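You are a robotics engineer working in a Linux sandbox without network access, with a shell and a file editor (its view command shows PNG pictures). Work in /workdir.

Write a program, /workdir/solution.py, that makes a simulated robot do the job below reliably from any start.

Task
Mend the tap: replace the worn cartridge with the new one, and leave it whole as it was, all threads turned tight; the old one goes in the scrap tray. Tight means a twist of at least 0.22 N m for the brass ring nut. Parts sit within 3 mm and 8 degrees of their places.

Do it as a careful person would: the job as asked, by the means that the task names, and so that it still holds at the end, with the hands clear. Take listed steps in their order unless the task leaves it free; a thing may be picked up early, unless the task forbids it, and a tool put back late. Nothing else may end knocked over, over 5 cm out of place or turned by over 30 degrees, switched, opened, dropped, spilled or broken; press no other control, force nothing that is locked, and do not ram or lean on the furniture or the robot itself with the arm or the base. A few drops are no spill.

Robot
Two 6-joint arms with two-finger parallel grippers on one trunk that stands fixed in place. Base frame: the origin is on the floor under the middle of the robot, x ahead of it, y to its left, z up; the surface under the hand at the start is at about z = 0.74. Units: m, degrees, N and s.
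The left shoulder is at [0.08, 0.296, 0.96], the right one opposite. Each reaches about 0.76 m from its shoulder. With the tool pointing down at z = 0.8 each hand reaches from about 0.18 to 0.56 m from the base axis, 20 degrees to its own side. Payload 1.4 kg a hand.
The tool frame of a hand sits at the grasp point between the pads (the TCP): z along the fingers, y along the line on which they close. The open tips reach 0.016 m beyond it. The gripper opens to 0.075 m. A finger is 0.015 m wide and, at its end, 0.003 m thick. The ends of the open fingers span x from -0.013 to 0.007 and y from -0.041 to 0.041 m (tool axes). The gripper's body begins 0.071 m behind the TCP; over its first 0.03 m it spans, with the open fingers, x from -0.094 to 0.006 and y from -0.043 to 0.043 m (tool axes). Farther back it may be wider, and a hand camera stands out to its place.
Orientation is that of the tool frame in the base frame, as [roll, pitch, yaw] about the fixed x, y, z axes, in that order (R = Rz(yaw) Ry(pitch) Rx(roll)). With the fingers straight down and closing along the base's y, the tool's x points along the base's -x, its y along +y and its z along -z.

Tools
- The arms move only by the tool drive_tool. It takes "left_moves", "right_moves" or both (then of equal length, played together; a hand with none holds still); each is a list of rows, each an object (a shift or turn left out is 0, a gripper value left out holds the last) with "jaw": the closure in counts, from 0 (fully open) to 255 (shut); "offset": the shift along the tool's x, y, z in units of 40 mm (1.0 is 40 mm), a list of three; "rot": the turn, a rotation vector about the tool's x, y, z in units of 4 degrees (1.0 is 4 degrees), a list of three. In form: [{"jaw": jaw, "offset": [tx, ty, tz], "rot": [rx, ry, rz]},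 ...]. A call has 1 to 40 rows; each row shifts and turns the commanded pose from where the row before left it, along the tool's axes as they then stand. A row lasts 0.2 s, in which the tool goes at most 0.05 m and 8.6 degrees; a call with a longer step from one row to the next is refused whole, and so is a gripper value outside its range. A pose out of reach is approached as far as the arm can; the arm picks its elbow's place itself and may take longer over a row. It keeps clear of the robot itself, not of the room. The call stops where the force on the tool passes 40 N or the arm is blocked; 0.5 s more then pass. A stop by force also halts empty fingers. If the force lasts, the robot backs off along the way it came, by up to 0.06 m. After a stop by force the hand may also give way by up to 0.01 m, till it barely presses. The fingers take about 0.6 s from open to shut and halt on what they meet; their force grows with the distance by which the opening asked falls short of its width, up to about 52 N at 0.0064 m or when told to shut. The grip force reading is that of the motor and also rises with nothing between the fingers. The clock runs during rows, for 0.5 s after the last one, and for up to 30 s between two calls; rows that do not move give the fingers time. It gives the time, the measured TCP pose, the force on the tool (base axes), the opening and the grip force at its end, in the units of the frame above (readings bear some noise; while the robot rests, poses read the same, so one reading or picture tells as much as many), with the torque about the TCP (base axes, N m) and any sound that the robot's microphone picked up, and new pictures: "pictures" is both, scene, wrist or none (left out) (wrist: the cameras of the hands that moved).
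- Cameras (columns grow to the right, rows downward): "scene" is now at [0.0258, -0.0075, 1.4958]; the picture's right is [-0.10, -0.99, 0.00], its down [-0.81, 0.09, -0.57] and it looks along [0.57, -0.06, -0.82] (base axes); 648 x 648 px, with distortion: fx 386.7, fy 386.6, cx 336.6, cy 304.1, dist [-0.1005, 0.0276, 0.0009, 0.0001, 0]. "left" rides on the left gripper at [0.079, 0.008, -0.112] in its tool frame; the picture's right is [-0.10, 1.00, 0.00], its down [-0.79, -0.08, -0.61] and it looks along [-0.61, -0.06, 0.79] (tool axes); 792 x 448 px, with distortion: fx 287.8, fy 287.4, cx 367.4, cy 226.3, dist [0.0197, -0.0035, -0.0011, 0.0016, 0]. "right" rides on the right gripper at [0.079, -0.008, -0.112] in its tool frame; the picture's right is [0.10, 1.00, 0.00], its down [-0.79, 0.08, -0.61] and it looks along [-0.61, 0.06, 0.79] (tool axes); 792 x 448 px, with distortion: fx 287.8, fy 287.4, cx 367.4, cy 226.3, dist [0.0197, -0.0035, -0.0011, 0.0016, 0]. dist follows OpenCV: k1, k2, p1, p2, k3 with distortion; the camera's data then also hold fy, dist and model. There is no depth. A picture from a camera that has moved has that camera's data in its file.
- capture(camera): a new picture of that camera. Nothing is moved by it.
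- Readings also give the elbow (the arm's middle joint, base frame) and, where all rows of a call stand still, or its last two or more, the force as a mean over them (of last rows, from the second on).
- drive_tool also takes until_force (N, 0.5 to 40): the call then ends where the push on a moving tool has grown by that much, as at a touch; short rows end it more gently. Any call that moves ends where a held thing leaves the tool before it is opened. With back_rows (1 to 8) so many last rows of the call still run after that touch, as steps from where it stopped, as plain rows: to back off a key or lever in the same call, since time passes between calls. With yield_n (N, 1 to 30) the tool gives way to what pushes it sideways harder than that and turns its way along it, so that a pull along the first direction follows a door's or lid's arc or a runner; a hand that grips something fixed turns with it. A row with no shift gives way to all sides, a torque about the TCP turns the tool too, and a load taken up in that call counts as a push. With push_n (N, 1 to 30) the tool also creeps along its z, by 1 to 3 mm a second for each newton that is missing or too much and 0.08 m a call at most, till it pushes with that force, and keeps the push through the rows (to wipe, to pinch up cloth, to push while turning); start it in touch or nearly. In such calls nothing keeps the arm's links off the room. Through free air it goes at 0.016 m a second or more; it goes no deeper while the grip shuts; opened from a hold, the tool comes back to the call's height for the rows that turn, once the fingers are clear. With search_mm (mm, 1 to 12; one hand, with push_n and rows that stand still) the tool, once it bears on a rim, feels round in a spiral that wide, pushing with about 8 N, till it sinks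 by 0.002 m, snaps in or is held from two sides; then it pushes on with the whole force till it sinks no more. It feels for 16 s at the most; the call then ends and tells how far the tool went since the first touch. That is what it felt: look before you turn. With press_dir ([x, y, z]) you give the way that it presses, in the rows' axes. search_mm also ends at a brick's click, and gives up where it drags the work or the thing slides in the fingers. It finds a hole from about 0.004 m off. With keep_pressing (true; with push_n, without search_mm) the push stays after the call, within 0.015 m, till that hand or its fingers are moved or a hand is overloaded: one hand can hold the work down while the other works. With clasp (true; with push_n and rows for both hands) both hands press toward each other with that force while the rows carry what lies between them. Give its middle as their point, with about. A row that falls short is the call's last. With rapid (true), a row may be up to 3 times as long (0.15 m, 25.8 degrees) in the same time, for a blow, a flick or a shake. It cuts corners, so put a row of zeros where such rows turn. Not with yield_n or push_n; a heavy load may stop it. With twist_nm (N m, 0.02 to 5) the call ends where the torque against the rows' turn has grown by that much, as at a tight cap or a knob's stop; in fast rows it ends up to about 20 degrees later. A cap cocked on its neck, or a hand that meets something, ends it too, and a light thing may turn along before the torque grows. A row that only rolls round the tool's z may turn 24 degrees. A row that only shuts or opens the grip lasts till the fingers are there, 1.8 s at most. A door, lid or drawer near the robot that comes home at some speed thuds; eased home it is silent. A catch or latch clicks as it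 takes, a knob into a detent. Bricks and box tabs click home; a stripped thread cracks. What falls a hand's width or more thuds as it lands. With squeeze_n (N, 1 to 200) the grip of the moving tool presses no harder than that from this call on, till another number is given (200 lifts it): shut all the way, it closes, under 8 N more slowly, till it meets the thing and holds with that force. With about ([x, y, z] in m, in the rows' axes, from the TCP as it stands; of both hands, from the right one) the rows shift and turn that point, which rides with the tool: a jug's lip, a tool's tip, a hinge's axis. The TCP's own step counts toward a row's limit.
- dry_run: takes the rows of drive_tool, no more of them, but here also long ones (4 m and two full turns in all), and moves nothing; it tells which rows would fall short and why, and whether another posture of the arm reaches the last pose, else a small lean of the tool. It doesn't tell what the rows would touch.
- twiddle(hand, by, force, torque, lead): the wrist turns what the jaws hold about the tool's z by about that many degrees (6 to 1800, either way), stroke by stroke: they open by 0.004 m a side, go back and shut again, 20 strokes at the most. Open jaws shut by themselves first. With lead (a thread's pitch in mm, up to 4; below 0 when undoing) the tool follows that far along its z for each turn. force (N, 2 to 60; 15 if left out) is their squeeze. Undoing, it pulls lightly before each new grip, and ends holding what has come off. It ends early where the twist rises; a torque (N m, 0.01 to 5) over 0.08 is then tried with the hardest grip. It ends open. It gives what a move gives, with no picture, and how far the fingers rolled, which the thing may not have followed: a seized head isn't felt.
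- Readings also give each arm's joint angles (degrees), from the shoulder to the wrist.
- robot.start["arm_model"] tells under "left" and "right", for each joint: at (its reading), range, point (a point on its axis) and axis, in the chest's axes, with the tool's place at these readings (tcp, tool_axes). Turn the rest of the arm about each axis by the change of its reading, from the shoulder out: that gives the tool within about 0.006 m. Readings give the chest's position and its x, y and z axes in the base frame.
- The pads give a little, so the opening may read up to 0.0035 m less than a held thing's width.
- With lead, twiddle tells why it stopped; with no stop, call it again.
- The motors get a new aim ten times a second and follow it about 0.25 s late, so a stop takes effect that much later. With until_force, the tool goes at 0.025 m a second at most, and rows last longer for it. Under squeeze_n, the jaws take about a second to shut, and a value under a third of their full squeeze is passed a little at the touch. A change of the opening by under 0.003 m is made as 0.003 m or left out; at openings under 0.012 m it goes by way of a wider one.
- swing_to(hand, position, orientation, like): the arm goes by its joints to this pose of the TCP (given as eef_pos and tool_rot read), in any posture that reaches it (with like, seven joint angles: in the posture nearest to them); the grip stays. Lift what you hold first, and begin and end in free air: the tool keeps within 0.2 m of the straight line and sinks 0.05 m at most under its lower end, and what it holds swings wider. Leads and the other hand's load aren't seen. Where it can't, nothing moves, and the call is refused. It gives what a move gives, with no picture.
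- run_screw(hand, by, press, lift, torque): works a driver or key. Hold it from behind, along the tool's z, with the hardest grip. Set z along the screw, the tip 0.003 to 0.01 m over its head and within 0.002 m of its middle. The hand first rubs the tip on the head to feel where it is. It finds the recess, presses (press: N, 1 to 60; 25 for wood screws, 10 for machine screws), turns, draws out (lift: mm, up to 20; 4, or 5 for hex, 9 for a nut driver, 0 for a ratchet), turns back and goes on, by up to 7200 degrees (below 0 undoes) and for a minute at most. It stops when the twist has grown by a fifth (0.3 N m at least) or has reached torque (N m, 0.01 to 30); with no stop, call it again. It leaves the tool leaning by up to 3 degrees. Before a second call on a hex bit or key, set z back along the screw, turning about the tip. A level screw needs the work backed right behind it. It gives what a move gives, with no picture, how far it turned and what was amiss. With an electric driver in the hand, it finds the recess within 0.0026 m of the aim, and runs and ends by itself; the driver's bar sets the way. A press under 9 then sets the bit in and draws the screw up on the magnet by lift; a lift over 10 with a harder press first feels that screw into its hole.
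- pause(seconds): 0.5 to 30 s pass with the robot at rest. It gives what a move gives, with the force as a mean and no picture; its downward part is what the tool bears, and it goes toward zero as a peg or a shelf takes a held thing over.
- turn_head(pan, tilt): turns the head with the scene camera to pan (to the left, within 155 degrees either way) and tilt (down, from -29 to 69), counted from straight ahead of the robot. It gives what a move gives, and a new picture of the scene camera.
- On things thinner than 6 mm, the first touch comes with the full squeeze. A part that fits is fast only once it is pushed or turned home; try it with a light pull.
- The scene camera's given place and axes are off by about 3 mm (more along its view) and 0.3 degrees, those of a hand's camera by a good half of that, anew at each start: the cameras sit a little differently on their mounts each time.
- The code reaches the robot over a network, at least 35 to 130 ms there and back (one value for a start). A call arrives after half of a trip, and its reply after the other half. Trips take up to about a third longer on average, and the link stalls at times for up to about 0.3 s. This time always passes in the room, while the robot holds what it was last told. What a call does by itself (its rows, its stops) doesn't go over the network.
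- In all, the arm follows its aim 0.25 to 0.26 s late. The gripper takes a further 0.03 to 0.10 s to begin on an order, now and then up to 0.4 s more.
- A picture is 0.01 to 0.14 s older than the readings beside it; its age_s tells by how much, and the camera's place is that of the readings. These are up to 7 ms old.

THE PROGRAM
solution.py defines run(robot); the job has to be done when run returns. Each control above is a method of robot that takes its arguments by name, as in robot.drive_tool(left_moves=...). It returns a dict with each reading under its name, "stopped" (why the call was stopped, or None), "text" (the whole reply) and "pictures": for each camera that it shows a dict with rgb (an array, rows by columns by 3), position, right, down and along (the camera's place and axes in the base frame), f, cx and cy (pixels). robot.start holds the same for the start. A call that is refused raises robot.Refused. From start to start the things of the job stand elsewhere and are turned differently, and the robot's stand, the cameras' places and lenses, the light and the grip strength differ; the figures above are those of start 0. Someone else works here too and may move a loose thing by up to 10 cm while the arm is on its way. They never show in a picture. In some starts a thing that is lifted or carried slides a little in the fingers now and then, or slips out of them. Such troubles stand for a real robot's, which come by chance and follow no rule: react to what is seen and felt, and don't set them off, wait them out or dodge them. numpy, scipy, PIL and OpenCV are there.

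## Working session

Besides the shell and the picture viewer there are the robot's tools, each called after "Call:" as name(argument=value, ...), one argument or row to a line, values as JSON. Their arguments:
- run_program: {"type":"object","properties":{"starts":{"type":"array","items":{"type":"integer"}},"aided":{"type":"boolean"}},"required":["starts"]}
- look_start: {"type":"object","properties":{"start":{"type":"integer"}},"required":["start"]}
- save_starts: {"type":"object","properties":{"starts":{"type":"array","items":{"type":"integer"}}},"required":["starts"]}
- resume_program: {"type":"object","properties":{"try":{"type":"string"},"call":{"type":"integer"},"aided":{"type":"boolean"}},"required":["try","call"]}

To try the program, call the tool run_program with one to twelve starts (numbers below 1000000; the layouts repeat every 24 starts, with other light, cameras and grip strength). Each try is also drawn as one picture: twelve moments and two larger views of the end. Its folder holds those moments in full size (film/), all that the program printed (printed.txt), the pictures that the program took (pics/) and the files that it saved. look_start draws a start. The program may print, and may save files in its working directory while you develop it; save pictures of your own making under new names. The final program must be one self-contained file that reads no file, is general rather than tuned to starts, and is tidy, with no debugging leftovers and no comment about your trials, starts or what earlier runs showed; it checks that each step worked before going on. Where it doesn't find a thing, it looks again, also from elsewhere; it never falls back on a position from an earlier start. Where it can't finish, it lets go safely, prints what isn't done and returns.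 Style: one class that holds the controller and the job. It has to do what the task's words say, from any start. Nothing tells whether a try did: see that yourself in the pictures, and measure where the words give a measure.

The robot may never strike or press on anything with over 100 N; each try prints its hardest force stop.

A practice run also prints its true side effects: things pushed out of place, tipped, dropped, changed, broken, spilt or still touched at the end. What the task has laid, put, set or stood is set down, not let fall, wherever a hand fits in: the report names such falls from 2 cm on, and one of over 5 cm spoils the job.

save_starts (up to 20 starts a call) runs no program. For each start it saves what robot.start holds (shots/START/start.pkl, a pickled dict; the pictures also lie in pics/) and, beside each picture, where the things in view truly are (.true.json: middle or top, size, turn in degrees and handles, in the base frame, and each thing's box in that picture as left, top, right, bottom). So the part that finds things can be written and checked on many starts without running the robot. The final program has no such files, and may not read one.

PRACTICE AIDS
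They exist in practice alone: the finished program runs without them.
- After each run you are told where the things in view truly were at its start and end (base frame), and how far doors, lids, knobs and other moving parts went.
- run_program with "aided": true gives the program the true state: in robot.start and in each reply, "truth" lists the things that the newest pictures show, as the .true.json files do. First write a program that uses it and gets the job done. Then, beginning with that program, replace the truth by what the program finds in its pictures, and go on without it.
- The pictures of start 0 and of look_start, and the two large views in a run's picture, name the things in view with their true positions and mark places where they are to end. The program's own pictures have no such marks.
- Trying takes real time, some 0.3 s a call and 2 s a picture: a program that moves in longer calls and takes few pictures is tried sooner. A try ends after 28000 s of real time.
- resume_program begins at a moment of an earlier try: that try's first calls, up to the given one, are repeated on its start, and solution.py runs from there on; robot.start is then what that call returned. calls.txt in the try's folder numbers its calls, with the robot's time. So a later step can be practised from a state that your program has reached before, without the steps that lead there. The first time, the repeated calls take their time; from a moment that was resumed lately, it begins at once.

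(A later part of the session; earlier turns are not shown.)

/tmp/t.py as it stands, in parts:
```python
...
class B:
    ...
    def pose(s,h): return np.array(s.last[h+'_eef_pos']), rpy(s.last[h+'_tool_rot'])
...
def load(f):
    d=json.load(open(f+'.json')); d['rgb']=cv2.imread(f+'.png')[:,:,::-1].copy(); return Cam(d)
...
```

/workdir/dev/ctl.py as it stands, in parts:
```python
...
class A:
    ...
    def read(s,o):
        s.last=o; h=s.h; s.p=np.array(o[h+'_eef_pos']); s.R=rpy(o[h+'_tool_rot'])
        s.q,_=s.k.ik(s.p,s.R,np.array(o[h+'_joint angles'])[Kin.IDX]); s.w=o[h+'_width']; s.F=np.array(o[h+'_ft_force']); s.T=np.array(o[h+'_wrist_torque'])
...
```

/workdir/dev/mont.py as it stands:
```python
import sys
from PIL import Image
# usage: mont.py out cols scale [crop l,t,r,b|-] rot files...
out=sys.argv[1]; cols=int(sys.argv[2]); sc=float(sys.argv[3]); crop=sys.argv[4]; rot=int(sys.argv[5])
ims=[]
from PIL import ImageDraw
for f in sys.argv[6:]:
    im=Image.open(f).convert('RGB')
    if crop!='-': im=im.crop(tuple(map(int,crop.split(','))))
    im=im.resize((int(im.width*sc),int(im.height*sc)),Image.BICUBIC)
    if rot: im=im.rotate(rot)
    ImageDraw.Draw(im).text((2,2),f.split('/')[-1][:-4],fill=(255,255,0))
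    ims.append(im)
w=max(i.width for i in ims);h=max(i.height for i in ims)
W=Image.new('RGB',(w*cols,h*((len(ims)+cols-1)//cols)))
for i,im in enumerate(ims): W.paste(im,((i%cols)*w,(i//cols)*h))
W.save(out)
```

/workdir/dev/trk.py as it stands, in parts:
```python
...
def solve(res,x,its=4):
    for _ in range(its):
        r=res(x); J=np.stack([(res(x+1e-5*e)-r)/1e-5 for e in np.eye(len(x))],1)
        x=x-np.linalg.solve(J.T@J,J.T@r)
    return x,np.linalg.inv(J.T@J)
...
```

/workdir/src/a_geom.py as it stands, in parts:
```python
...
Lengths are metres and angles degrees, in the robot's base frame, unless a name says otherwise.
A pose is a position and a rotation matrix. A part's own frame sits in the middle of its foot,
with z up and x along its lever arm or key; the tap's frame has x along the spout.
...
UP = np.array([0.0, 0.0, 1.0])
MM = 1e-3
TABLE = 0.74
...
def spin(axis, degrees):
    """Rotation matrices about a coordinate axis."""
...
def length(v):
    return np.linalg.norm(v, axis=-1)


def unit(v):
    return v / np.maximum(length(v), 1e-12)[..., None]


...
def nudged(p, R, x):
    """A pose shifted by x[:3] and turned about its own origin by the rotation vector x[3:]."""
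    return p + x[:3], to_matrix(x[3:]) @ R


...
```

Call:
run_program(
  starts=[0,1,2,3,4,5,6,7,8,9,10,11],
  aided=true,
)

```text
start 0: the program ran to its end; ended at 8 s after 2 calls; force stops 0; side effects: none; picture: runs/020_start0/film.png
truly, at the start (base frame, m): new cartridge middle [0.59, 0.044, 0.773], turned 65.0 degrees; chrome dome middle [0.49, 0.2, 0.832], turned -90.0 degrees; tap lever middle [0.49, 0.167, 0.871], turned -90.0 degrees; scrap tray top [0.499, -0.272, 0.744], turned -105.0 degrees; scrap tray middle [0.499, -0.272, 0.755], turned -105.0 degrees; 60 mm tile wedge middle [0.305, -0.41, 0.746], turned -99.0 degrees
truly, at the end (base frame, m): new cartridge middle [0.59, 0.044, 0.773], turned 65.0 degrees; chrome dome middle [0.49, 0.2, 0.832], turned -90.0 degrees; tap lever middle [0.49, 0.167, 0.871], turned -90.0 degrees; scrap tray top [0.499, -0.272, 0.744], turned -105.0 degrees; 60 mm tile wedge middle [0.305, -0.41, 0.746], turned -99.0 degrees
None [0.038, 0.5692, 1.0011] [0.0384, -0.572, 1.0018]

start 1: the program ran to its end; ended at 8 s after 2 calls; force stops 0; side effects: none; picture: runs/020_start1/film.png
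truly, at the start (base frame, m): new cartridge middle [0.37, -0.139, 0.773], turned -38.0 degrees; chrome dome middle [0.49, 0.2, 0.832], turned -90.0 degrees; tap lever middle [0.49, 0.168, 0.871], turned -90.0 degrees; scrap tray top [0.553, -0.171, 0.744], turned -129.0 degrees; 60 mm tile wedge middle [0.305, -0.41, 0.746], turned -99.0 degrees; scrap tray middle [0.553, -0.171, 0.755], turned -129.0 degrees
truly, at the end (base frame, m): new cartridge middle [0.37, -0.139, 0.773], turned -38.0 degrees; chrome dome middle [0.49, 0.2, 0.832], turned -90.0 degrees; tap lever middle [0.49, 0.168, 0.871], turned -90.0 degrees; scrap tray top [0.553, -0.171, 0.744], turned -129.0 degrees; 60 mm tile wedge middle [0.305, -0.41, 0.746], turned -99.0 degrees
None [0.0369, 0.5704, 1.0022] [0.0365, -0.5709, 1.0026]

start 2: the program ran to its end; ended at 8 s after 2 calls; force stops 0; side effects: none; picture: runs/020_start2/film.png
truly, at the start (base frame, m): new cartridge middle [0.45, -0.106, 0.773], turned -122.0 degrees; chrome dome middle [0.54, 0.3, 0.832], turned -90.0 degrees; tap lever middle [0.54, 0.268, 0.871], turned -90.0 degrees; scrap tray top [0.492, -0.274, 0.744], turned -99.0 degrees; 60 mm tile wedge middle [0.355, -0.31, 0.746], turned -99.0 degrees; scrap tray middle [0.492, -0.274, 0.755], turned -99.0 degrees
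truly, at the end (base frame, m): new cartridge middle [0.45, -0.106, 0.773], turned -122.0 degrees; chrome dome middle [0.54, 0.3, 0.832], turned -90.0 degrees; tap lever middle [0.54, 0.268, 0.871], turned -90.0 degrees; scrap tray top [0.492, -0.274, 0.744], turned -99.0 degrees
None [0.0369, 0.5673, 1.0021] [0.0388, -0.5677, 1.0028]

start 3: the program ran to its end; ended at 8 s after 2 calls; force stops 0; side effects: none; picture: runs/020_start3/film.png
truly, at the start (base frame, m): new cartridge middle [0.574, -0.128, 0.773], turned 159.0 degrees; chrome dome middle [0.49, 0.25, 0.832], turned -90.0 degrees; tap lever middle [0.49, 0.218, 0.871], turned -90.0 degrees; scrap tray top [0.412, -0.284, 0.744], turned -91.0 degrees; scrap tray middle [0.412, -0.284, 0.755], turned -91.0 degrees; 60 mm tile wedge middle [0.305, -0.36, 0.746], turned -99.0 degrees; leaflet middle [0.752, -0.056, 0.873], turned -100.0 degrees
truly, at the end (base frame, m): new cartridge middle [0.574, -0.128, 0.773], turned 159.0 degrees; chrome dome middle [0.49, 0.25, 0.832], turned -90.0 degrees; tap lever middle [0.49, 0.218, 0.871], turned -90.0 degrees; scrap tray top [0.412, -0.284, 0.744], turned -91.0 degrees; 60 mm tile wedge middle [0.305, -0.36, 0.746], turned -99.0 degrees
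None [0.038, 0.5703, 1.0011] [0.0367, -0.5704, 1.002]

start 4: the program ran to its end; ended at 8 s after 2 calls; force stops 0; side effects: none; picture: runs/020_start4/film.png
truly, at the start (base frame, m): new cartridge middle [0.472, -0.116, 0.773], turned 128.0 degrees; chrome dome middle [0.49, 0.3, 0.832], turned -90.0 degrees; tap lever middle [0.49, 0.268, 0.871], turned -90.0 degrees; scrap tray top [0.455, 0.033, 0.744], turned -86.0 degrees; 60 mm tile wedge middle [0.305, -0.31, 0.746], turned -99.0 degrees; scrap tray middle [0.455, 0.033, 0.755], turned -86.0 degrees
truly, at the end (base frame, m): new cartridge middle [0.472, -0.116, 0.773], turned 128.0 degrees; chrome dome middle [0.49, 0.3, 0.832], turned -90.0 degrees; tap lever middle [0.49, 0.268, 0.871], turned -90.0 degrees; scrap tray top [0.455, 0.033, 0.744], turned -86.0 degrees; 60 mm tile wedge middle [0.305, -0.31, 0.746], turned -99.0 degrees
None [0.0379, 0.5635, 1.001] [0.0392, -0.5717, 1.0016]

start 5: the program ran to its end; ended at 8 s after 2 calls; force stops 0; side effects: none; picture: runs/020_start5/film.png
truly, at the start (base frame, m): new cartridge middle [0.607, 0.148, 0.773], turned 115.0 degrees; chrome dome middle [0.49, 0.25, 0.832], turned -90.0 degrees; tap lever middle [0.49, 0.218, 0.871], turned -90.0 degrees; scrap tray top [0.56, -0.244, 0.744], turned -123.0 degrees; 60 mm tile wedge middle [0.305, -0.36, 0.746], turned -99.0 degrees; scrap tray middle [0.56, -0.244, 0.755], turned -123.0 degrees
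truly, at the end (base frame, m): new cartridge middle [0.607, 0.148, 0.773], turned 115.0 degrees; chrome dome middle [0.49, 0.25, 0.832], turned -90.0 degrees; tap lever middle [0.49, 0.218, 0.871], turned -90.0 degrees; scrap tray top [0.56, -0.244, 0.744], turned -123.0 degrees; 60 mm tile wedge middle [0.305, -0.36, 0.746], turned -99.0 degrees
None [0.0398, 0.565, 1.0013] [0.0369, -0.5712, 1.0012]

start 6: the program ran to its end; ended at 8 s after 2 calls; force stops 0; side effects: none; picture: runs/020_start6/film.png
truly, at the start (base frame, m): new cartridge middle [0.337, 0.238, 0.773], turned -105.0 degrees; chrome dome middle [0.49, 0.3, 0.832], turned -90.0 degrees; tap lever middle [0.49, 0.268, 0.871], turned -90.0 degrees; scrap tray top [0.438, -0.14, 0.744], turned -68.0 degrees; 60 mm tile wedge middle [0.305, -0.31, 0.746], turned -99.0 degrees; scrap tray middle [0.438, -0.14, 0.755], turned -68.0 degrees
truly, at the end (base frame, m): new cartridge middle [0.337, 0.238, 0.773], turned -105.0 degrees; chrome dome middle [0.49, 0.3, 0.832], turned -90.0 degrees; tap lever middle [0.49, 0.268, 0.871], turned -90.0 degrees; scrap tray top [0.438, -0.14, 0.744], turned -68.0 degrees; 60 mm tile wedge middle [0.305, -0.31, 0.746], turned -99.0 degrees
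None [0.0374, 0.5675, 1.0014] [0.0387, -0.5687, 1.0023]

start 7: the program ran to its end; ended at 8 s after 2 calls; force stops 0; side effects: none; picture: runs/020_start7/film.png
truly, at the start (base frame, m): new cartridge middle [0.529, 0.197, 0.773], turned 127.0 degrees; chrome dome middle [0.49, 0.35, 0.832], turned -90.0 degrees; tap lever middle [0.49, 0.318, 0.871], turned -90.0 degrees; scrap tray top [0.445, -0.191, 0.744], turned -54.0 degrees; 60 mm tile wedge middle [0.305, -0.26, 0.746], turned -99.0 degrees; scrap tray middle [0.445, -0.191, 0.755], turned -54.0 degrees
truly, at the end (base frame, m): new cartridge middle [0.529, 0.197, 0.773], turned 127.0 degrees; chrome dome middle [0.49, 0.35, 0.832], turned -90.0 degrees; tap lever middle [0.49, 0.318, 0.871], turned -90.0 degrees; scrap tray top [0.445, -0.191, 0.744], turned -54.0 degrees
None [0.0383, 0.5671, 1.0009] [0.0371, -0.5698, 1.0041]

start 8: the program ran to its end; ended at 8 s after 2 calls; force stops 0; side effects: none; picture: runs/020_start8/film.png
truly, at the start (base frame, m): new cartridge middle [0.605, -0.048, 0.773], turned -107.0 degrees; chrome dome middle [0.49, 0.25, 0.832], turned -90.0 degrees; tap lever middle [0.49, 0.218, 0.871], turned -90.0 degrees; scrap tray top [0.604, -0.241, 0.744], turned -59.0 degrees; 60 mm tile wedge middle [0.305, -0.36, 0.746], turned -99.0 degrees; scrap tray middle [0.604, -0.241, 0.755], turned -59.0 degrees
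truly, at the end (base frame, m): new cartridge middle [0.605, -0.048, 0.773], turned -107.0 degrees; chrome dome middle [0.49, 0.25, 0.832], turned -90.0 degrees; tap lever middle [0.49, 0.218, 0.871], turned -90.0 degrees; scrap tray top [0.604, -0.241, 0.744], turned -59.0 degrees; 60 mm tile wedge middle [0.305, -0.36, 0.746], turned -99.0 degrees
None [0.0396, 0.5695, 1.0016] [0.0365, -0.565, 1.0012]

start 9: the program ran to its end; ended at 8 s after 2 calls; force stops 0; side effects: none; picture: runs/020_start9/film.png
truly, at the start (base frame, m): new cartridge middle [0.476, -0.414, 0.773], turned 31.0 degrees; chrome dome middle [0.523, -0.24, 0.832], turned -135.0 degrees; tap lever middle [0.5, -0.263, 0.871], turned -135.0 degrees; worn cartridge middle [0.522, -0.24, 0.838], turned -135.0 degrees; scrap tray top [0.373, -0.356, 0.744], turned 150.0 degrees; scrap tray middle [0.373, -0.356, 0.755], turned 150.0 degrees; leaflet middle [0.601, -0.613, 0.873], turned -148.0 degrees
truly, at the end (base frame, m): new cartridge middle [0.476, -0.414, 0.773], turned 31.0 degrees; chrome dome middle [0.523, -0.24, 0.832], turned -135.0 degrees; tap lever middle [0.5, -0.263, 0.871], turned -135.0 degrees; worn cartridge middle [0.522, -0.24, 0.838], turned -135.0 degrees; scrap tray top [0.373, -0.356, 0.744], turned 150.0 degrees; 60 mm tile wedge middle [-0.039, -0.541, 0.746], turned -144.0 degrees
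None [0.039, 0.5677, 1.0026] [0.035, -0.569, 1.0012]

start 10: the program ran to its end; ended at 8 s after 2 calls; force stops 0; side effects: none; picture: runs/020_start10/film.png
truly, at the start (base frame, m): new cartridge middle [0.474, -0.022, 0.773], turned -94.0 degrees; chrome dome middle [0.49, 0.25, 0.832], turned -90.0 degrees; tap lever middle [0.49, 0.217, 0.871], turned -90.0 degrees; scrap tray top [0.629, -0.278, 0.744], turned -78.0 degrees; 60 mm tile wedge middle [0.305, -0.36, 0.746], turned -99.0 degrees
truly, at the end (base frame, m): new cartridge middle [0.474, -0.022, 0.773], turned -94.0 degrees; chrome dome middle [0.49, 0.25, 0.832], turned -90.0 degrees; tap lever middle [0.49, 0.217, 0.871], turned -90.0 degrees; scrap tray top [0.629, -0.278, 0.744], turned -78.0 degrees; 60 mm tile wedge middle [0.305, -0.36, 0.746], turned -99.0 degrees
None [0.039, 0.5662, 1.0017] [0.036, -0.5685, 1.0022]

start 11: the program ran to its end; ended at 8 s after 2 calls; force stops 0; side effects: none; picture: runs/020_start11/film.png
truly, at the start (base frame, m): new cartridge middle [0.517, -0.02, 0.773], turned 38.0 degrees; chrome dome middle [0.49, 0.35, 0.832], turned -90.0 degrees; tap lever middle [0.49, 0.318, 0.871], turned -90.0 degrees; scrap tray top [0.324, 0.037, 0.744], turned -103.0 degrees; 60 mm tile wedge middle [0.305, -0.26, 0.746], turned -99.0 degrees; scrap tray middle [0.324, 0.037, 0.755], turned -103.0 degrees
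truly, at the end (base frame, m): new cartridge middle [0.517, -0.02, 0.773], turned 38.0 degrees; chrome dome middle [0.49, 0.35, 0.832], turned -90.0 degrees; tap lever middle [0.49, 0.318, 0.871], turned -90.0 degrees; scrap tray top [0.324, 0.037, 0.744], turned -103.0 degrees
None [0.0394, 0.565, 1.0035] [0.0379, -0.5682, 1.0025]
```

Call:
run_program(
  starts=[12,13,14,15,16,17,18,19,20,21,22,23],
  aided=true,
)

```text
start 12: the program ran to its end; ended at 8 s after 2 calls; force stops 0; side effects: none; picture: runs/021_start12/film.png
truly, at the start (base frame, m): new cartridge middle [0.488, 0.003, 0.773], turned -64.0 degrees; chrome dome middle [0.49, 0.3, 0.832], turned -90.0 degrees; tap lever middle [0.49, 0.268, 0.871], turned -90.0 degrees; scrap tray top [0.534, -0.126, 0.744], turned 87.0 degrees; 60 mm tile wedge middle [0.305, -0.31, 0.746], turned -99.0 degrees; scrap tray middle [0.534, -0.126, 0.755], turned 87.0 degrees
truly, at the end (base frame, m): new cartridge middle [0.488, 0.003, 0.773], turned -64.0 degrees; chrome dome middle [0.49, 0.3, 0.832], turned -90.0 degrees; tap lever middle [0.49, 0.268, 0.871], turned -90.0 degrees; scrap tray top [0.534, -0.126, 0.744], turned 87.0 degrees; 60 mm tile wedge middle [0.305, -0.31, 0.746], turned -99.0 degrees
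None [0.0391, 0.5661, 1.001] [0.0387, -0.5712, 1.0011]

start 13: the program ran to its end; ended at 8 s after 2 calls; force stops 0; side effects: none; picture: runs/021_start13/film.png
truly, at the start (base frame, m): new cartridge middle [0.477, 0.08, 0.773], turned 104.0 degrees; chrome dome middle [0.49, 0.35, 0.832], turned -90.0 degrees; tap lever middle [0.49, 0.318, 0.871], turned -90.0 degrees; scrap tray top [0.583, -0.059, 0.744], turned -81.0 degrees; 60 mm tile wedge middle [0.305, -0.26, 0.746], turned -99.0 degrees; scrap tray middle [0.583, -0.059, 0.755], turned -81.0 degrees
truly, at the end (base frame, m): new cartridge middle [0.477, 0.08, 0.773], turned 104.0 degrees; chrome dome middle [0.49, 0.35, 0.832], turned -90.0 degrees; tap lever middle [0.49, 0.318, 0.871], turned -90.0 degrees; scrap tray top [0.583, -0.059, 0.744], turned -81.0 degrees
None [0.0383, 0.5699, 1.0021] [0.0393, -0.5663, 1.0015]

start 14: the program ran to its end; ended at 8 s after 2 calls; force stops 0; side effects: none; picture: runs/021_start14/film.png
truly, at the start (base frame, m): new cartridge middle [0.542, -0.054, 0.773], turned 64.0 degrees; chrome dome middle [0.49, 0.2, 0.832], turned -90.0 degrees; tap lever middle [0.49, 0.168, 0.871], turned -90.0 degrees; scrap tray top [0.603, -0.209, 0.744], turned -4.0 degrees; 60 mm tile wedge middle [0.305, -0.41, 0.746], turned -99.0 degrees; scrap tray middle [0.603, -0.209, 0.755], turned -4.0 degrees
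truly, at the end (base frame, m): new cartridge middle [0.542, -0.054, 0.773], turned 64.0 degrees; chrome dome middle [0.49, 0.2, 0.832], turned -90.0 degrees; tap lever middle [0.49, 0.168, 0.871], turned -90.0 degrees; scrap tray top [0.603, -0.209, 0.744], turned -4.0 degrees; 60 mm tile wedge middle [0.305, -0.41, 0.746], turned -99.0 degrees
None [0.0353, 0.5678, 1.0013] [0.0377, -0.5689, 1.0036]

start 15: the program ran to its end; ended at 8 s after 2 calls; force stops 0; side effects: none; picture: runs/021_start15/film.png
truly, at the start (base frame, m): new cartridge middle [0.386, 0.489, 0.773], turned 79.0 degrees; chrome dome middle [0.276, 0.559, 0.832], turned -45.0 degrees; tap lever middle [0.299, 0.536, 0.871], turned -45.0 degrees; scrap tray top [0.58, 0.129, 0.744], turned -53.0 degrees; 60 mm tile wedge middle [0.576, -0.004, 0.746], turned -54.0 degrees
truly, at the end (base frame, m): new cartridge middle [0.386, 0.489, 0.773], turned 79.0 degrees; chrome dome middle [0.276, 0.559, 0.832], turned -45.0 degrees; tap lever middle [0.299, 0.536, 0.871], turned -45.0 degrees; scrap tray top [0.58, 0.129, 0.744], turned -53.0 degrees
None [0.0367, 0.5654, 1.0004] [0.0382, -0.5677, 1.0011]

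start 16: the program ran to its end; ended at 8 s after 2 calls; force stops 0; side effects: none; picture: runs/021_start16/film.png
truly, at the start (base frame, m): new cartridge middle [0.475, -0.171, 0.773], turned -64.0 degrees; chrome dome middle [0.49, 0.25, 0.832], turned -90.0 degrees; tap lever middle [0.49, 0.217, 0.871], turned -90.0 degrees; scrap tray top [0.442, -0.299, 0.744], turned -80.0 degrees; scrap tray middle [0.442, -0.299, 0.755], turned -80.0 degrees; 60 mm tile wedge middle [0.305, -0.36, 0.746], turned -99.0 degrees
truly, at the end (base frame, m): new cartridge middle [0.475, -0.171, 0.773], turned -64.0 degrees; chrome dome middle [0.49, 0.25, 0.832], turned -90.0 degrees; tap lever middle [0.49, 0.217, 0.871], turned -90.0 degrees; scrap tray top [0.442, -0.299, 0.744], turned -80.0 degrees; 60 mm tile wedge middle [0.305, -0.36, 0.746], turned -99.0 degrees
None [0.0378, 0.5671, 1.0016] [0.0384, -0.5657, 1.0024]

start 17: the program ran to its end; ended at 8 s after 2 calls; force stops 0; side effects: none; picture: runs/021_start17/film.png
truly, at the start (base frame, m): new cartridge middle [0.459, 0.117, 0.773], turned 130.0 degrees; chrome dome middle [0.49, 0.25, 0.832], turned -90.0 degrees; tap lever middle [0.49, 0.218, 0.871], turned -90.0 degrees; scrap tray top [0.577, -0.311, 0.744], turned -61.0 degrees; 60 mm tile wedge middle [0.305, -0.36, 0.746], turned -99.0 degrees; scrap tray middle [0.577, -0.311, 0.755], turned -61.0 degrees
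truly, at the end (base frame, m): new cartridge middle [0.459, 0.117, 0.773], turned 130.0 degrees; chrome dome middle [0.49, 0.25, 0.832], turned -90.0 degrees; tap lever middle [0.49, 0.218, 0.871], turned -90.0 degrees; scrap tray top [0.577, -0.311, 0.744], turned -61.0 degrees; 60 mm tile wedge middle [0.305, -0.36, 0.746], turned -99.0 degrees
None [0.0382, 0.5657, 1.0001] [0.0381, -0.5703, 1.0017]

start 18: the program ran to its end; ended at 8 s after 2 calls; force stops 0; side effects: none; picture: runs/021_start18/film.png
truly, at the start (base frame, m): new cartridge middle [0.539, 0.038, 0.773], turned 75.0 degrees; chrome dome middle [0.49, 0.35, 0.832], turned -90.0 degrees; tap lever middle [0.49, 0.318, 0.871], turned -90.0 degrees; scrap tray top [0.378, -0.091, 0.744], turned -92.0 degrees; 60 mm tile wedge middle [0.305, -0.26, 0.746], turned -99.0 degrees; scrap tray middle [0.378, -0.091, 0.755], turned -92.0 degrees
truly, at the end (base frame, m): new cartridge middle [0.539, 0.038, 0.773], turned 75.0 degrees; chrome dome middle [0.49, 0.35, 0.832], turned -90.0 degrees; tap lever middle [0.49, 0.318, 0.871], turned -90.0 degrees; scrap tray top [0.378, -0.091, 0.744], turned -92.0 degrees
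None [0.0369, 0.5693, 1.0037] [0.0375, -0.5704, 1.0009]

start 19: the program ran to its end; ended at 8 s after 2 calls; force stops 0; side effects: none; picture: runs/021_start19/film.png
truly, at the start (base frame, m): new cartridge middle [0.542, 0.05, 0.773], turned 124.0 degrees; chrome dome middle [0.49, 0.25, 0.832], turned -90.0 degrees; tap lever middle [0.49, 0.218, 0.871], turned -90.0 degrees; scrap tray top [0.609, -0.251, 0.744], turned -106.0 degrees; 60 mm tile wedge middle [0.305, -0.36, 0.746], turned -99.0 degrees; scrap tray middle [0.609, -0.251, 0.755], turned -106.0 degrees
truly, at the end (base frame, m): new cartridge middle [0.542, 0.05, 0.773], turned 124.0 degrees; chrome dome middle [0.49, 0.25, 0.832], turned -90.0 degrees; tap lever middle [0.49, 0.218, 0.871], turned -90.0 degrees; scrap tray top [0.609, -0.251, 0.744], turned -106.0 degrees; 60 mm tile wedge middle [0.305, -0.36, 0.746], turned -99.0 degrees
None [0.0373, 0.5688, 1.0022] [0.0386, -0.5678, 1.0008]

start 20: the program ran to its end; ended at 8 s after 2 calls; force stops 0; side effects: none; picture: runs/021_start20/film.png
truly, at the start (base frame, m): new cartridge middle [0.545, -0.018, 0.773], turned 57.0 degrees; chrome dome middle [0.49, 0.2, 0.832], turned -90.0 degrees; tap lever middle [0.49, 0.168, 0.871], turned -90.0 degrees; scrap tray top [0.301, 0.016, 0.744], turned -97.0 degrees; 60 mm tile wedge middle [0.305, -0.41, 0.746], turned -99.0 degrees; scrap tray middle [0.301, 0.016, 0.755], turned -97.0 degrees
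truly, at the end (base frame, m): new cartridge middle [0.545, -0.018, 0.773], turned 57.0 degrees; chrome dome middle [0.49, 0.2, 0.832], turned -90.0 degrees; tap lever middle [0.49, 0.168, 0.871], turned -90.0 degrees; scrap tray top [0.301, 0.016, 0.744], turned -97.0 degrees; 60 mm tile wedge middle [0.305, -0.41, 0.746], turned -99.0 degrees
None [0.037, 0.5688, 1.0042] [0.0375, -0.5696, 1.0018]

start 21: the program ran to its end; ended at 8 s after 2 calls; force stops 0; side effects: none; picture: runs/021_start21/film.png
truly, at the start (base frame, m): new cartridge middle [0.487, 0.017, 0.773], turned -98.0 degrees; chrome dome middle [0.49, 0.25, 0.832], turned -90.0 degrees; tap lever middle [0.49, 0.218, 0.871], turned -90.0 degrees; scrap tray top [0.396, -0.169, 0.744], turned -13.0 degrees; 60 mm tile wedge middle [0.305, -0.36, 0.746], turned -99.0 degrees; scrap tray middle [0.396, -0.169, 0.755], turned -13.0 degrees
truly, at the end (base frame, m): new cartridge middle [0.487, 0.017, 0.773], turned -98.0 degrees; chrome dome middle [0.49, 0.25, 0.832], turned -90.0 degrees; tap lever middle [0.49, 0.218, 0.871], turned -90.0 degrees; scrap tray top [0.396, -0.169, 0.744], turned -13.0 degrees; 60 mm tile wedge middle [0.305, -0.36, 0.746], turned -99.0 degrees
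None [0.0379, 0.5658, 1.0001] [0.0377, -0.5671, 1.0021]

start 22: the program ran to its end; ended at 8 s after 2 calls; force stops 0; side effects: none; picture: runs/021_start22/film.png
truly, at the start (base frame, m): new cartridge middle [0.492, 0.086, 0.773], turned 7.0 degrees; chrome dome middle [0.54, 0.25, 0.832], turned -90.0 degrees; tap lever middle [0.54, 0.218, 0.871], turned -90.0 degrees; scrap tray top [0.436, -0.231, 0.744], turned -83.0 degrees; scrap tray middle [0.436, -0.231, 0.755], turned -83.0 degrees; 60 mm tile wedge middle [0.355, -0.36, 0.746], turned -99.0 degrees
truly, at the end (base frame, m): new cartridge middle [0.492, 0.086, 0.773], turned 7.0 degrees; chrome dome middle [0.54, 0.25, 0.832], turned -90.0 degrees; tap lever middle [0.54, 0.218, 0.871], turned -90.0 degrees; scrap tray top [0.436, -0.231, 0.744], turned -83.0 degrees
None [0.0372, 0.571, 1.0003] [0.0368, -0.5709, 1.0028]

start 23: the program ran to its end; ended at 8 s after 2 calls; force stops 0; side effects: none; picture: runs/021_start23/film.png
truly, at the start (base frame, m): new cartridge middle [0.432, -0.103, 0.773], turned 17.0 degrees; chrome dome middle [0.49, 0.25, 0.832], turned -90.0 degrees; tap lever middle [0.49, 0.218, 0.871], turned -90.0 degrees; scrap tray top [0.57, -0.168, 0.744], turned 61.0 degrees; 60 mm tile wedge middle [0.305, -0.36, 0.746], turned -99.0 degrees; scrap tray middle [0.57, -0.168, 0.755], turned 61.0 degrees
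truly, at the end (base frame, m): new cartridge middle [0.432, -0.103, 0.773], turned 17.0 degrees; chrome dome middle [0.49, 0.25, 0.832], turned -90.0 degrees; tap lever middle [0.49, 0.218, 0.871], turned -90.0 degrees; scrap tray top [0.57, -0.168, 0.744], turned 61.0 degrees; 60 mm tile wedge middle [0.305, -0.36, 0.746], turned -99.0 degrees
None [0.0385, 0.5678, 1.0007] [0.0381, -0.5712, 1.0002]
```

```bash
cd /workdir; ls runs/020_start9/pics; python3 dev/mont.py /tmp/m.png 3 0.75 - 0 $(for i in 9 15 7 8 19 5; do ls runs/02[01]_start$i/pics/00[1-9]_scene.png; done)
```

```text
000_left.json
000_left.png
000_right.json
000_right.png
000_scene.json
000_scene.png
003_scene.json
003_scene.png
```

View /tmp/m.png

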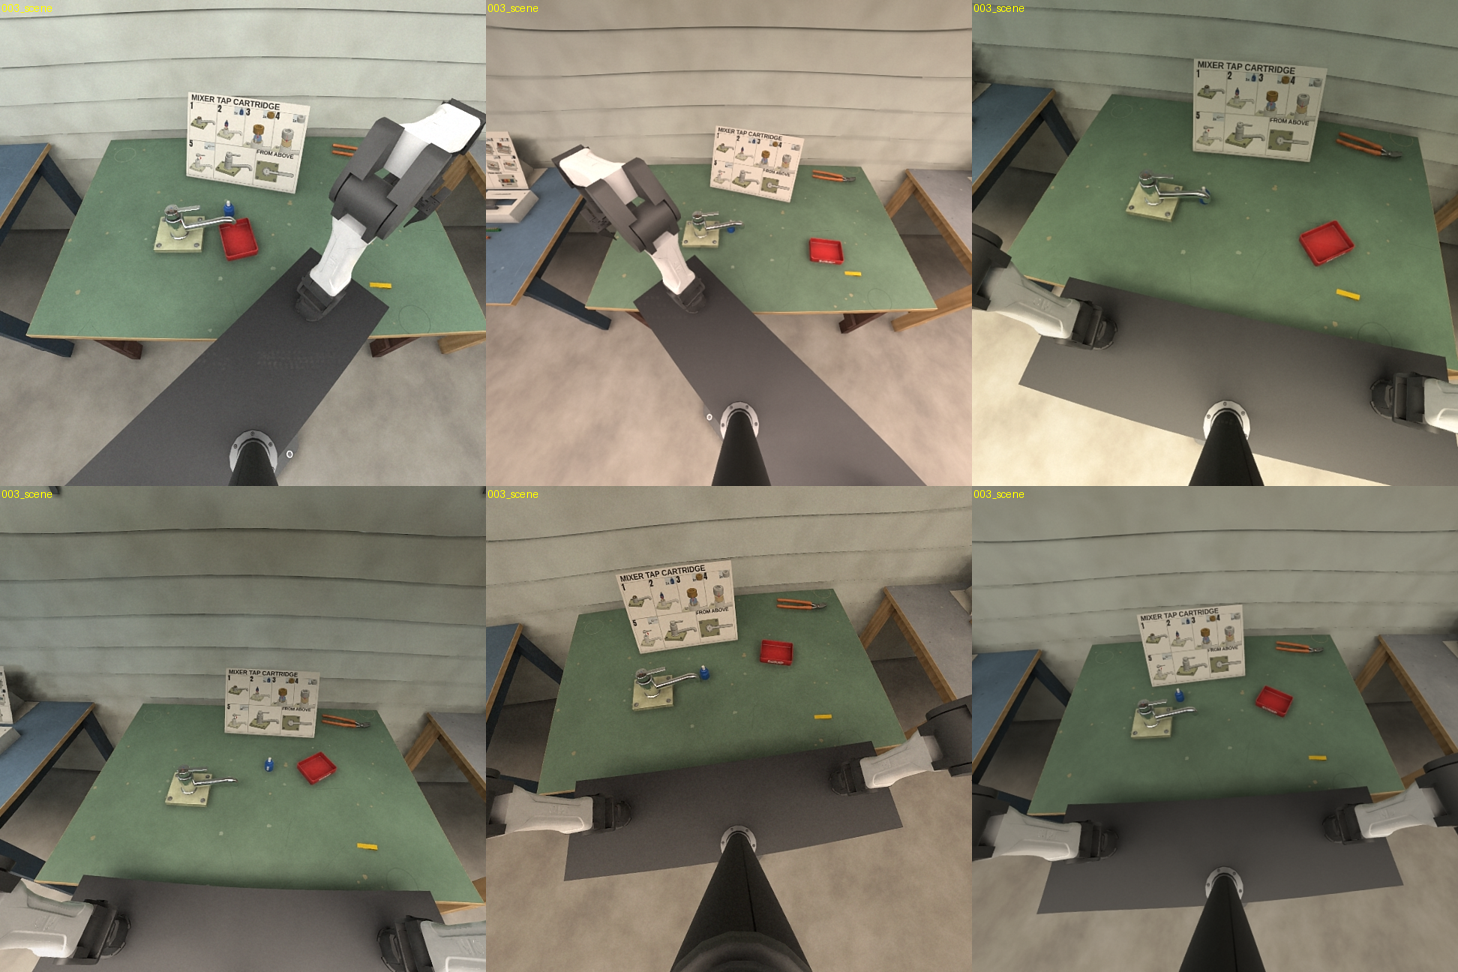

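```bash
cd /workdir/src; cat > b_shapes.py <<'E'


# ---------------------------------------------------------------- shapes (built in mm)
# A shape is a list of convex solids. The outline of a solid is looked for between its own tone
# and the one around it; it is hidden by other solids of the same layer or a higher one.

def drum(radius, *heights, at=(0, 0)):
    a = np.radians(np.arange(0, 360, 7.5))
    return np.array([(at[0] + radius * np.cos(t), at[1] + radius * np.sin(t), z) for z in heights for t in a])


def block(xs, ys, zs):
    return np.array([(x, y, z) for x in xs for y in ys for z in zs], float)


def solid(points, tone=None, around=None, layer=0, skirt=0, faces=None):
    return Record(points=points * MM, tone=tone, around=around or f"not {tone}", layer=layer,
                  skirt=skirt * MM, faces=faces)


def cartridge_shape(tone, key_tone):
    body = [solid(drum(17.5, 0, 32.6), tone), solid(drum(12, 32.6, 46), tone)]
    stem = block((-4.5, 4.5), (-4.5, 4.5), (46, 66))
    if key_tone == tone:
        return body + [solid(stem, tone)]
    key = block((17.2, 19.5), (-4, 4), (9, 29))
    return body + [solid(stem, key_tone, layer=1), solid(key, key_tone, layer=1, faces=(1, 0, 0))]


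PLATE = ([solid(block((-74.7, 74.7), (-64.7, 64.7), (18,)), "plate", "table", skirt=18)]
         + [solid(drum(8, 18, 19.3, at=(x, y)), "grey", "plate", layer=1) for x in (-60, 60) for y in (-50, 50)]
         + [solid(drum(28, 18, 85), layer=2)])
SPOUT = [solid(np.r_[drum(10, 45, at=(30, 0)), drum(10, 78, at=(160, 0))], "grey", layer=2)]
TRAY = [solid(np.r_[block((-63, 63), (-48, 48), (0,)), block((-65, 65), (-50, 50), (30,))], "red")]
LEVER = [solid(drum(19.7, 20), "grey"), solid(block((15, 86), (-7, 7), (31,)), "grey")]
DOME = [solid(drum(25.8, 31), "grey"), solid(drum(13.5, 34), "not grey", "grey", layer=1)]
NUT = [solid(drum(23.1, 0, 27), "brass")]


def hand_solids(opening):
    """The fingers and the gripper's body, in the tool frame."""
    half = opening / 2 / MM
    finger = np.r_[block((-3, 6), (half, half + 3.5), (16,)), block((-62, 10), (half,), (-71,)),
                   block((-62, 10), (half + 24,), (-71,))]
    return [finger * MM, finger * [1, -1, 1] * MM, block((-94, 12), (-48, 48), (-71, -101)) * MM]
E
cat > c_vision.py <<'E'


# ---------------------------------------------------------------- pictures
# Colours are told apart by log(R/G) and log(B/G), counted from those of the table top.

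TONES = {
    "table": lambda red, blue: np.hypot(red, blue) < 0.12,
    "grey": lambda red, blue: np.hypot(red - 0.19, blue - 0.16) < 0.12,
    "plate": lambda red, blue: (abs(red - 0.24) < 0.14) & (abs(blue + 0.18) < 0.23),
    "brown": lambda red, blue: np.hypot(red - 0.45, blue + 0.22) < 0.24,
    "brass": lambda red, blue: (blue < -0.35) & (abs(red - 0.45) < 0.35),
    "blue": lambda red, blue: blue - red > 0.55,
    "red": lambda red, blue: red > 0.8,
}
PROBE = 2.5         # pixels from an edge at which the tones on its two sides are read
SPACING = 5.0       # pixels between the points of an outline


def make_view(picture, p=None, R=None):
    """A picture prepared for measuring, seen from the given camera pose or its own."""
    if p is None:
        p, R = camera_of(picture)
    rgb = picture["rgb"].astype(np.float32)
    soft = np.log(cv2.GaussianBlur(rgb, (0, 0), 0.8) + 4)
    red, blue = soft[..., 0] - soft[..., 1], soft[..., 2] - soft[..., 1]
    green = np.where(soft[..., 1] > np.log(40), -np.maximum(red, blue), -1)
    table = green >= 0.6 * max(np.percentile(green, 93), 0) if green.max() > 0 else green == green.max()
    return Record(p=p, R=R, rgb=rgb, red=red - np.median(red[table]), blue=blue - np.median(blue[table]),
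                  focal=np.array([picture["f"], picture.get("fy", picture["f"])]),
                  centre=np.array([picture["cx"], picture["cy"]]), dist=picture.get("dist", [0] * 5),
                  open=np.ones(rgb.shape[:2], np.uint8), tones={})


def camera_of(picture):
    axes = np.array([picture["right"], picture["down"], picture["along"]], float).T
    return np.array(picture["position"], float), Rotation.from_matrix(axes).as_matrix()


def tone(view, name):
    """Where a tone shows (or, with "not", any other), as a map of ones and zeros."""
    if name not in view.tones:
        found = TONES[name.split()[-1]](view.red, view.blue)
        view.tones[name] = ((found != name.startswith("not")) * view.open).astype(np.float32)
    return view.tones[name]


def flatten(view, points):
    local = (points - view.p) @ view.R
    return local[..., :2] / np.maximum(local[..., 2:], 0.01)


def project(view, points):
    x, y = np.moveaxis(np.clip(flatten(view, points), -2.5, 2.5), -1, 0)
    k1, k2, p1, p2, k3 = view.dist
    r2 = np.minimum(x * x + y * y, 3.0)
    gain = 1 + r2 * (k1 + r2 * (k2 + r2 * k3))
    bent = [x * gain + 2 * p1 * x * y + p2 * (r2 + 2 * x * x), y * gain + p1 * (r2 + 2 * y * y) + 2 * p2 * x * y]
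    return np.stack(bent, -1) * view.focal + view.centre


def sample(image, pixels):
    """Image values at sub-pixel places; zero outside the picture."""
    rows = np.asarray(pixels, np.float32).reshape(len(pixels), -1, 2)
    return cv2.remap(image, rows, None, cv2.INTER_LINEAR).reshape(np.shape(pixels)[:-1] + image.shape[2:])


def blank(view, points, margin=3):
    """Leave out the part of a view that a convex thing covers."""
    hull = cv2.convexHull(np.rint(project(view, points)).astype(np.int32))
    cv2.fillConvexPoly(view.open, hull, 0)
    cv2.polylines(view.open, [hull], True, 0, 2 * margin)
    view.tones.clear()


def outline(view, shape, p, R):
    """For each solid of a shape at a pose: the visible points of its outline and their normals."""
    hulls = []
    for body in shape:
        points = p + body.points @ R.T
        if body.faces is None or unit((view.p - p)[:2]) @ (R @ body.faces)[:2] > 0.1:
            flat = flatten(view, points).astype(np.float32)
            order = cv2.convexHull(flat, returnPoints=False)[:, 0]
            hulls.append((body, points[order], flat[order]))
    pieces = []
    for body, corners, flat in hulls:
        if body.tone is None or len(corners) < 3:
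            continue
        ring = np.r_[corners, corners[:1]]
        run = np.r_[0, np.cumsum(length(np.diff(np.r_[flat, flat[:1]], axis=0)))] * view.focal[0]
        count = int(np.clip(run[-1] / SPACING, 12, 120))
        at = (np.arange(count) + 0.5) * run[-1] / count
        points, ahead, behind = (np.stack([np.interp(at + d, run, c) for c in ring.T], -1) for d in (0, 1, -1))
        pixels = project(view, points)
        normals = unit(project(view, ahead) - project(view, behind))[:, ::-1] * [1, -1]
        seen = sample(view.open, pixels) > 0
        for other, _, cover in hulls:
            if other is not body and other.layer >= body.layer:
                sides = unit(np.roll(cover, -1, 0) - cover)[:, ::-1] * [1, -1]
                outside = (flatten(view, points) @ sides.T - (cover * sides).sum(1)).max(1)
                seen &= outside * view.focal[0] > 1
        if seen.any():
            skirt = np.maximum(((project(view, points - body.skirt * UP) - pixels) * normals).sum(1), 0)
            pieces.append(Record(body=body, points=points[seen], pixels=pixels[seen], normals=normals[seen],
                                 skirt=skirt[seen]))
    return pieces


def agreement(view, piece, pixels):
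    """How well the tones on both sides of an outline's points fit, were they at these pixels."""
    inside = pixels - PROBE * piece.normals[:, None]
    outside = pixels + (PROBE + piece.skirt)[:, None, None] * piece.normals[:, None]
    return sample(tone(view, piece.body.tone), inside) * sample(tone(view, piece.body.around), outside)


def find_edges(view, piece, reach):
    """For an outline's points: how far out along the normal the edge lies, and whether there is one."""
    steps = np.arange(-reach - 1.5, reach + 1.6, 0.5)
    line = piece.pixels[:, None] + steps[:, None] * piece.normals[:, None]
    along = piece.normals[:, None, ::-1] * [1, -1]
    profile = sum(sample(view.rgb, line + k * along) for k in (-1, 0, 1)) / 3
    slope = ndimage.convolve1d(length(profile[:, 2:] - profile[:, :-2]), [0.25, 0.5, 0.25], axis=1)
    steps, line = steps[2:-2], line[:, 2:-2]
    before, here, after = slope[:, :-2], slope[:, 1:-1], slope[:, 2:]
    peaks = (here >= before) & (here >= after) & (here > 2.5) & (agreement(view, piece, line) > 0.5)
    best = np.argmax(peaks * np.sqrt(here) * np.exp(-0.5 * (steps / reach) ** 2), axis=1)
    before, here, after, found = (a[np.arange(len(best)), best] for a in (before, here, after, peaks))
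    return steps[best] + 0.25 * (before - after) / np.minimum(before - 2 * here + after, -1e-6), found


def fit(view, shape, p, R, spread, start=np.zeros(6), reaches=(6, 4, 3, 2)):
    """Fit a shape's outline to a view, given the covariance of its pose about (p, R).

    Returns the change of pose, its covariance, the number of points that lie on an edge and
    their share of all visible ones.
    """
    x, doubt, hits, prior = start, spread, np.zeros(1), np.linalg.inv(spread)
    for reach in reaches:
        origin, axes = nudged(p, R, x)
        pieces = outline(view, shape, origin, axes)
        if not pieces:
            break
        points, pixels, normals = (np.concatenate([getattr(piece, key) for piece in pieces])
                                   for key in ("points", "pixels", "normals"))
        offsets, found = map(np.concatenate, zip(*(find_edges(view, piece, reach) for piece in pieces)))
        pull = np.stack([((project(view, points + 1e-5 * e) - pixels) * normals).sum(1) / 1e-5
                         for e in np.eye(3)], -1)
        slopes = np.c_[pull, np.radians(np.cross(points - origin, pull))]
        step = np.zeros(6)
        for tolerance in (reach, reach / 2, reach / 3):
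            weights = found / (1 + ((offsets - slopes @ step) / tolerance) ** 2) / (0.4 * reach) ** 2
            doubt = np.linalg.inv(prior + slopes.T @ (slopes * weights[:, None]))
            step = doubt @ (slopes.T @ (offsets * weights) - prior @ x)
        x, hits = x + step, found & (abs(offsets - slopes @ step) < 1.2)
    return Record(x=x, doubt=doubt, hits=int(hits.sum()), share=hits.mean())


def match(view, shape, p, R, yaws, reach):
    """Best turn about the upright and shift in the picture for a shape near a pose: score and pose."""
    span = np.arange(-reach, reach + 0.1, max(1.5, reach / 12))
    shifts = np.stack(np.meshgrid(span, span), -1).reshape(-1, 2)
    best = (-np.inf, p, R)
    for yaw in yaws:
        axes = spin(Z, yaw) @ R
        pieces = outline(view, shape, p, axes)
        if pieces:
            scores = sum((agreement(view, piece, piece.pixels[:, None] + shifts) - 0.3).sum(0) for piece in pieces)
            scores = ndimage.uniform_filter(scores.reshape(len(span), -1), 3, mode="nearest").ravel() + scores
            if scores.max() > best[0]:
                middle = np.concatenate([piece.points for piece in pieces]).mean(0)
                slopes = (project(view, middle + 1e-4 * np.eye(3)[:2]) - project(view, middle)).T / 1e-4
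                best = (scores.max(), p + np.r_[np.linalg.solve(slopes, shifts[scores.argmax()]), 0], axes)
    return best


def table_grid(centre, radius, step, height=0.0):
    span = np.arange(-radius, radius + step / 2, step)
    return np.stack(np.broadcast_arrays(centre[X] + span[:, None], centre[Y] + span, TABLE + height), -1)


def patches(view, kind, near, radius, count=4):
    """Places on the table near a point where a patch of a thing's tone and size shows."""
    step = kind.radius / 6
    grid = table_grid(near, radius, step, kind.waist)
    shown = sample(tone(view, kind.tone), project(view, grid))
    strength = cv2.GaussianBlur(shown, (0, 0), 3.5) - cv2.GaussianBlur(shown, (0, 0), 9)
    peaks = (strength == ndimage.maximum_filter(strength, 9)) & (strength > 0.05)
    return grid[peaks][np.argsort(-strength[peaks])[:count]] - kind.waist * UP


def detect(view, kind, near, radius, blur=np.zeros((6, 6))):
    """Fits of a thing standing on the table near a point, the best first; blur is the camera's doubt."""
    results = []
    loose = np.diag([0.02, 0.02, 0.0005, 0.3, 0.3, 10]) ** 2
    for p in patches(view, kind, near, radius):
        size = kind.radius * view.focal[0] / length(p - view.p)
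        _, p, R = match(view, kind.shape, p, np.eye(3), kind.yaws, 0.6 * size + 2)
        result = fit(view, kind.shape, p, R, loose + blur, reaches=np.clip(size / np.array([7, 10, 15, 30]), 2, 12))
        result.p, result.R = nudged(p, R, result.x)
        results.append(result)
    return sorted(results, key=lambda result: -result.share * np.sqrt(result.hits))
E
cat > /tmp/lib.py <<'E'
import pickle, json, glob, time, os
for f in ('a_geom','b_shapes','c_vision'): exec(open(f'/workdir/src/{f}.py').read())
np.set_printoptions(precision=2,suppress=True,linewidth=200)
def loadpic(f):
    d=json.load(open(f+'.json')); d['rgb']=cv2.imread(f+'.png')[:,:,::-1].copy(); return d
def draw(view,items,crop=None,zoom=3,size=None,rot=False,label=''):
    """items: (shape,p,R)"""
    im=view.rgb.astype(np.uint8).copy(); H,W=im.shape[:2]
    edge=cv2.morphologyEx(view.open,cv2.MORPH_GRADIENT,np.ones((2,2),np.uint8))>0
    im[edge]=(im[edge]*0.5+np.array([128,0,128])*0.9).astype(np.uint8)
    if crop is None: x0,y0,x1,y1=0,0,W,H
    else:
        c,h=crop; x0,y0=int(c[0]-h),int(c[1]-h); x1,y1=x0+2*int(h),y0+2*int(h)
    if size: zoom=size/(x1-x0)
    M=np.array([[zoom,0,-(x0-0.5)*zoom-0.5],[0,zoom,-(y0-0.5)*zoom-0.5]])
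    im=cv2.warpAffine(im,M,(int(round((x1-x0)*zoom)),int(round((y1-y0)*zoom))),flags=cv2.INTER_CUBIC)
    f=lambda u: tuple(np.rint((M[:,:2]@u+M[:,2])*16).astype(int))
    for shape,p,R in items:
        for pc in outline(view,shape,p,R):
            off,ok=find_edges(view,pc,2)
            for u,n,o,k in zip(pc.pixels,pc.normals,off,ok):
                cv2.circle(im,f(u),20,(0,255,255) if k and abs(o)<1.2 else (255,60,60),-1,cv2.LINE_AA,4)
    if rot: im=im[::-1,::-1].copy()
    if label: cv2.putText(im,label,(3,12),0,0.42,(255,255,0),1)
    return im
def sheet(ims,cols,out='/tmp/m.png'):
    h=max(i.shape[0] for i in ims); w=max(i.shape[1] for i in ims)
    S=np.zeros((h*((len(ims)+cols-1)//cols),w*cols,3),np.uint8)
    for k,i in enumerate(ims): S[k//cols*h:k//cols*h+i.shape[0],k%cols*w:k%cols*w+i.shape[1]]=i
    cv2.imwrite(out,S[:,:,::-1])
E
cat > /tmp/t2.py <<'E'
exec(open('/tmp/lib.py').read())
ims=[]
for f,w in (('014_start6/pics/039_left',0.075),('014_start6/pics/074_left',0.034),('006_start4/pics/140_left',0.0524),('008_start3/pics/000_right',0.075)):
    d=loadpic('/workdir/runs/'+f); sg=1 if 'left' in f else -1
    Rm=Rotation.from_matrix(np.array([[-0.10*sg,1,0],[-0.79,-0.08*sg,-0.61],[-0.61,-0.06*sg,0.79]]).T).as_matrix()
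    v=make_view(d,np.array([0.079,0.008*sg,-0.112]),Rm)
    for s in hand_solids(w): blank(v,s,1)
    ims.append(draw(v,[],crop=((400,290),260),size=740,rot=True)[150:620])
sheet(ims,2)
E
python3 /tmp/t2.py
```

```text
(no output)
```

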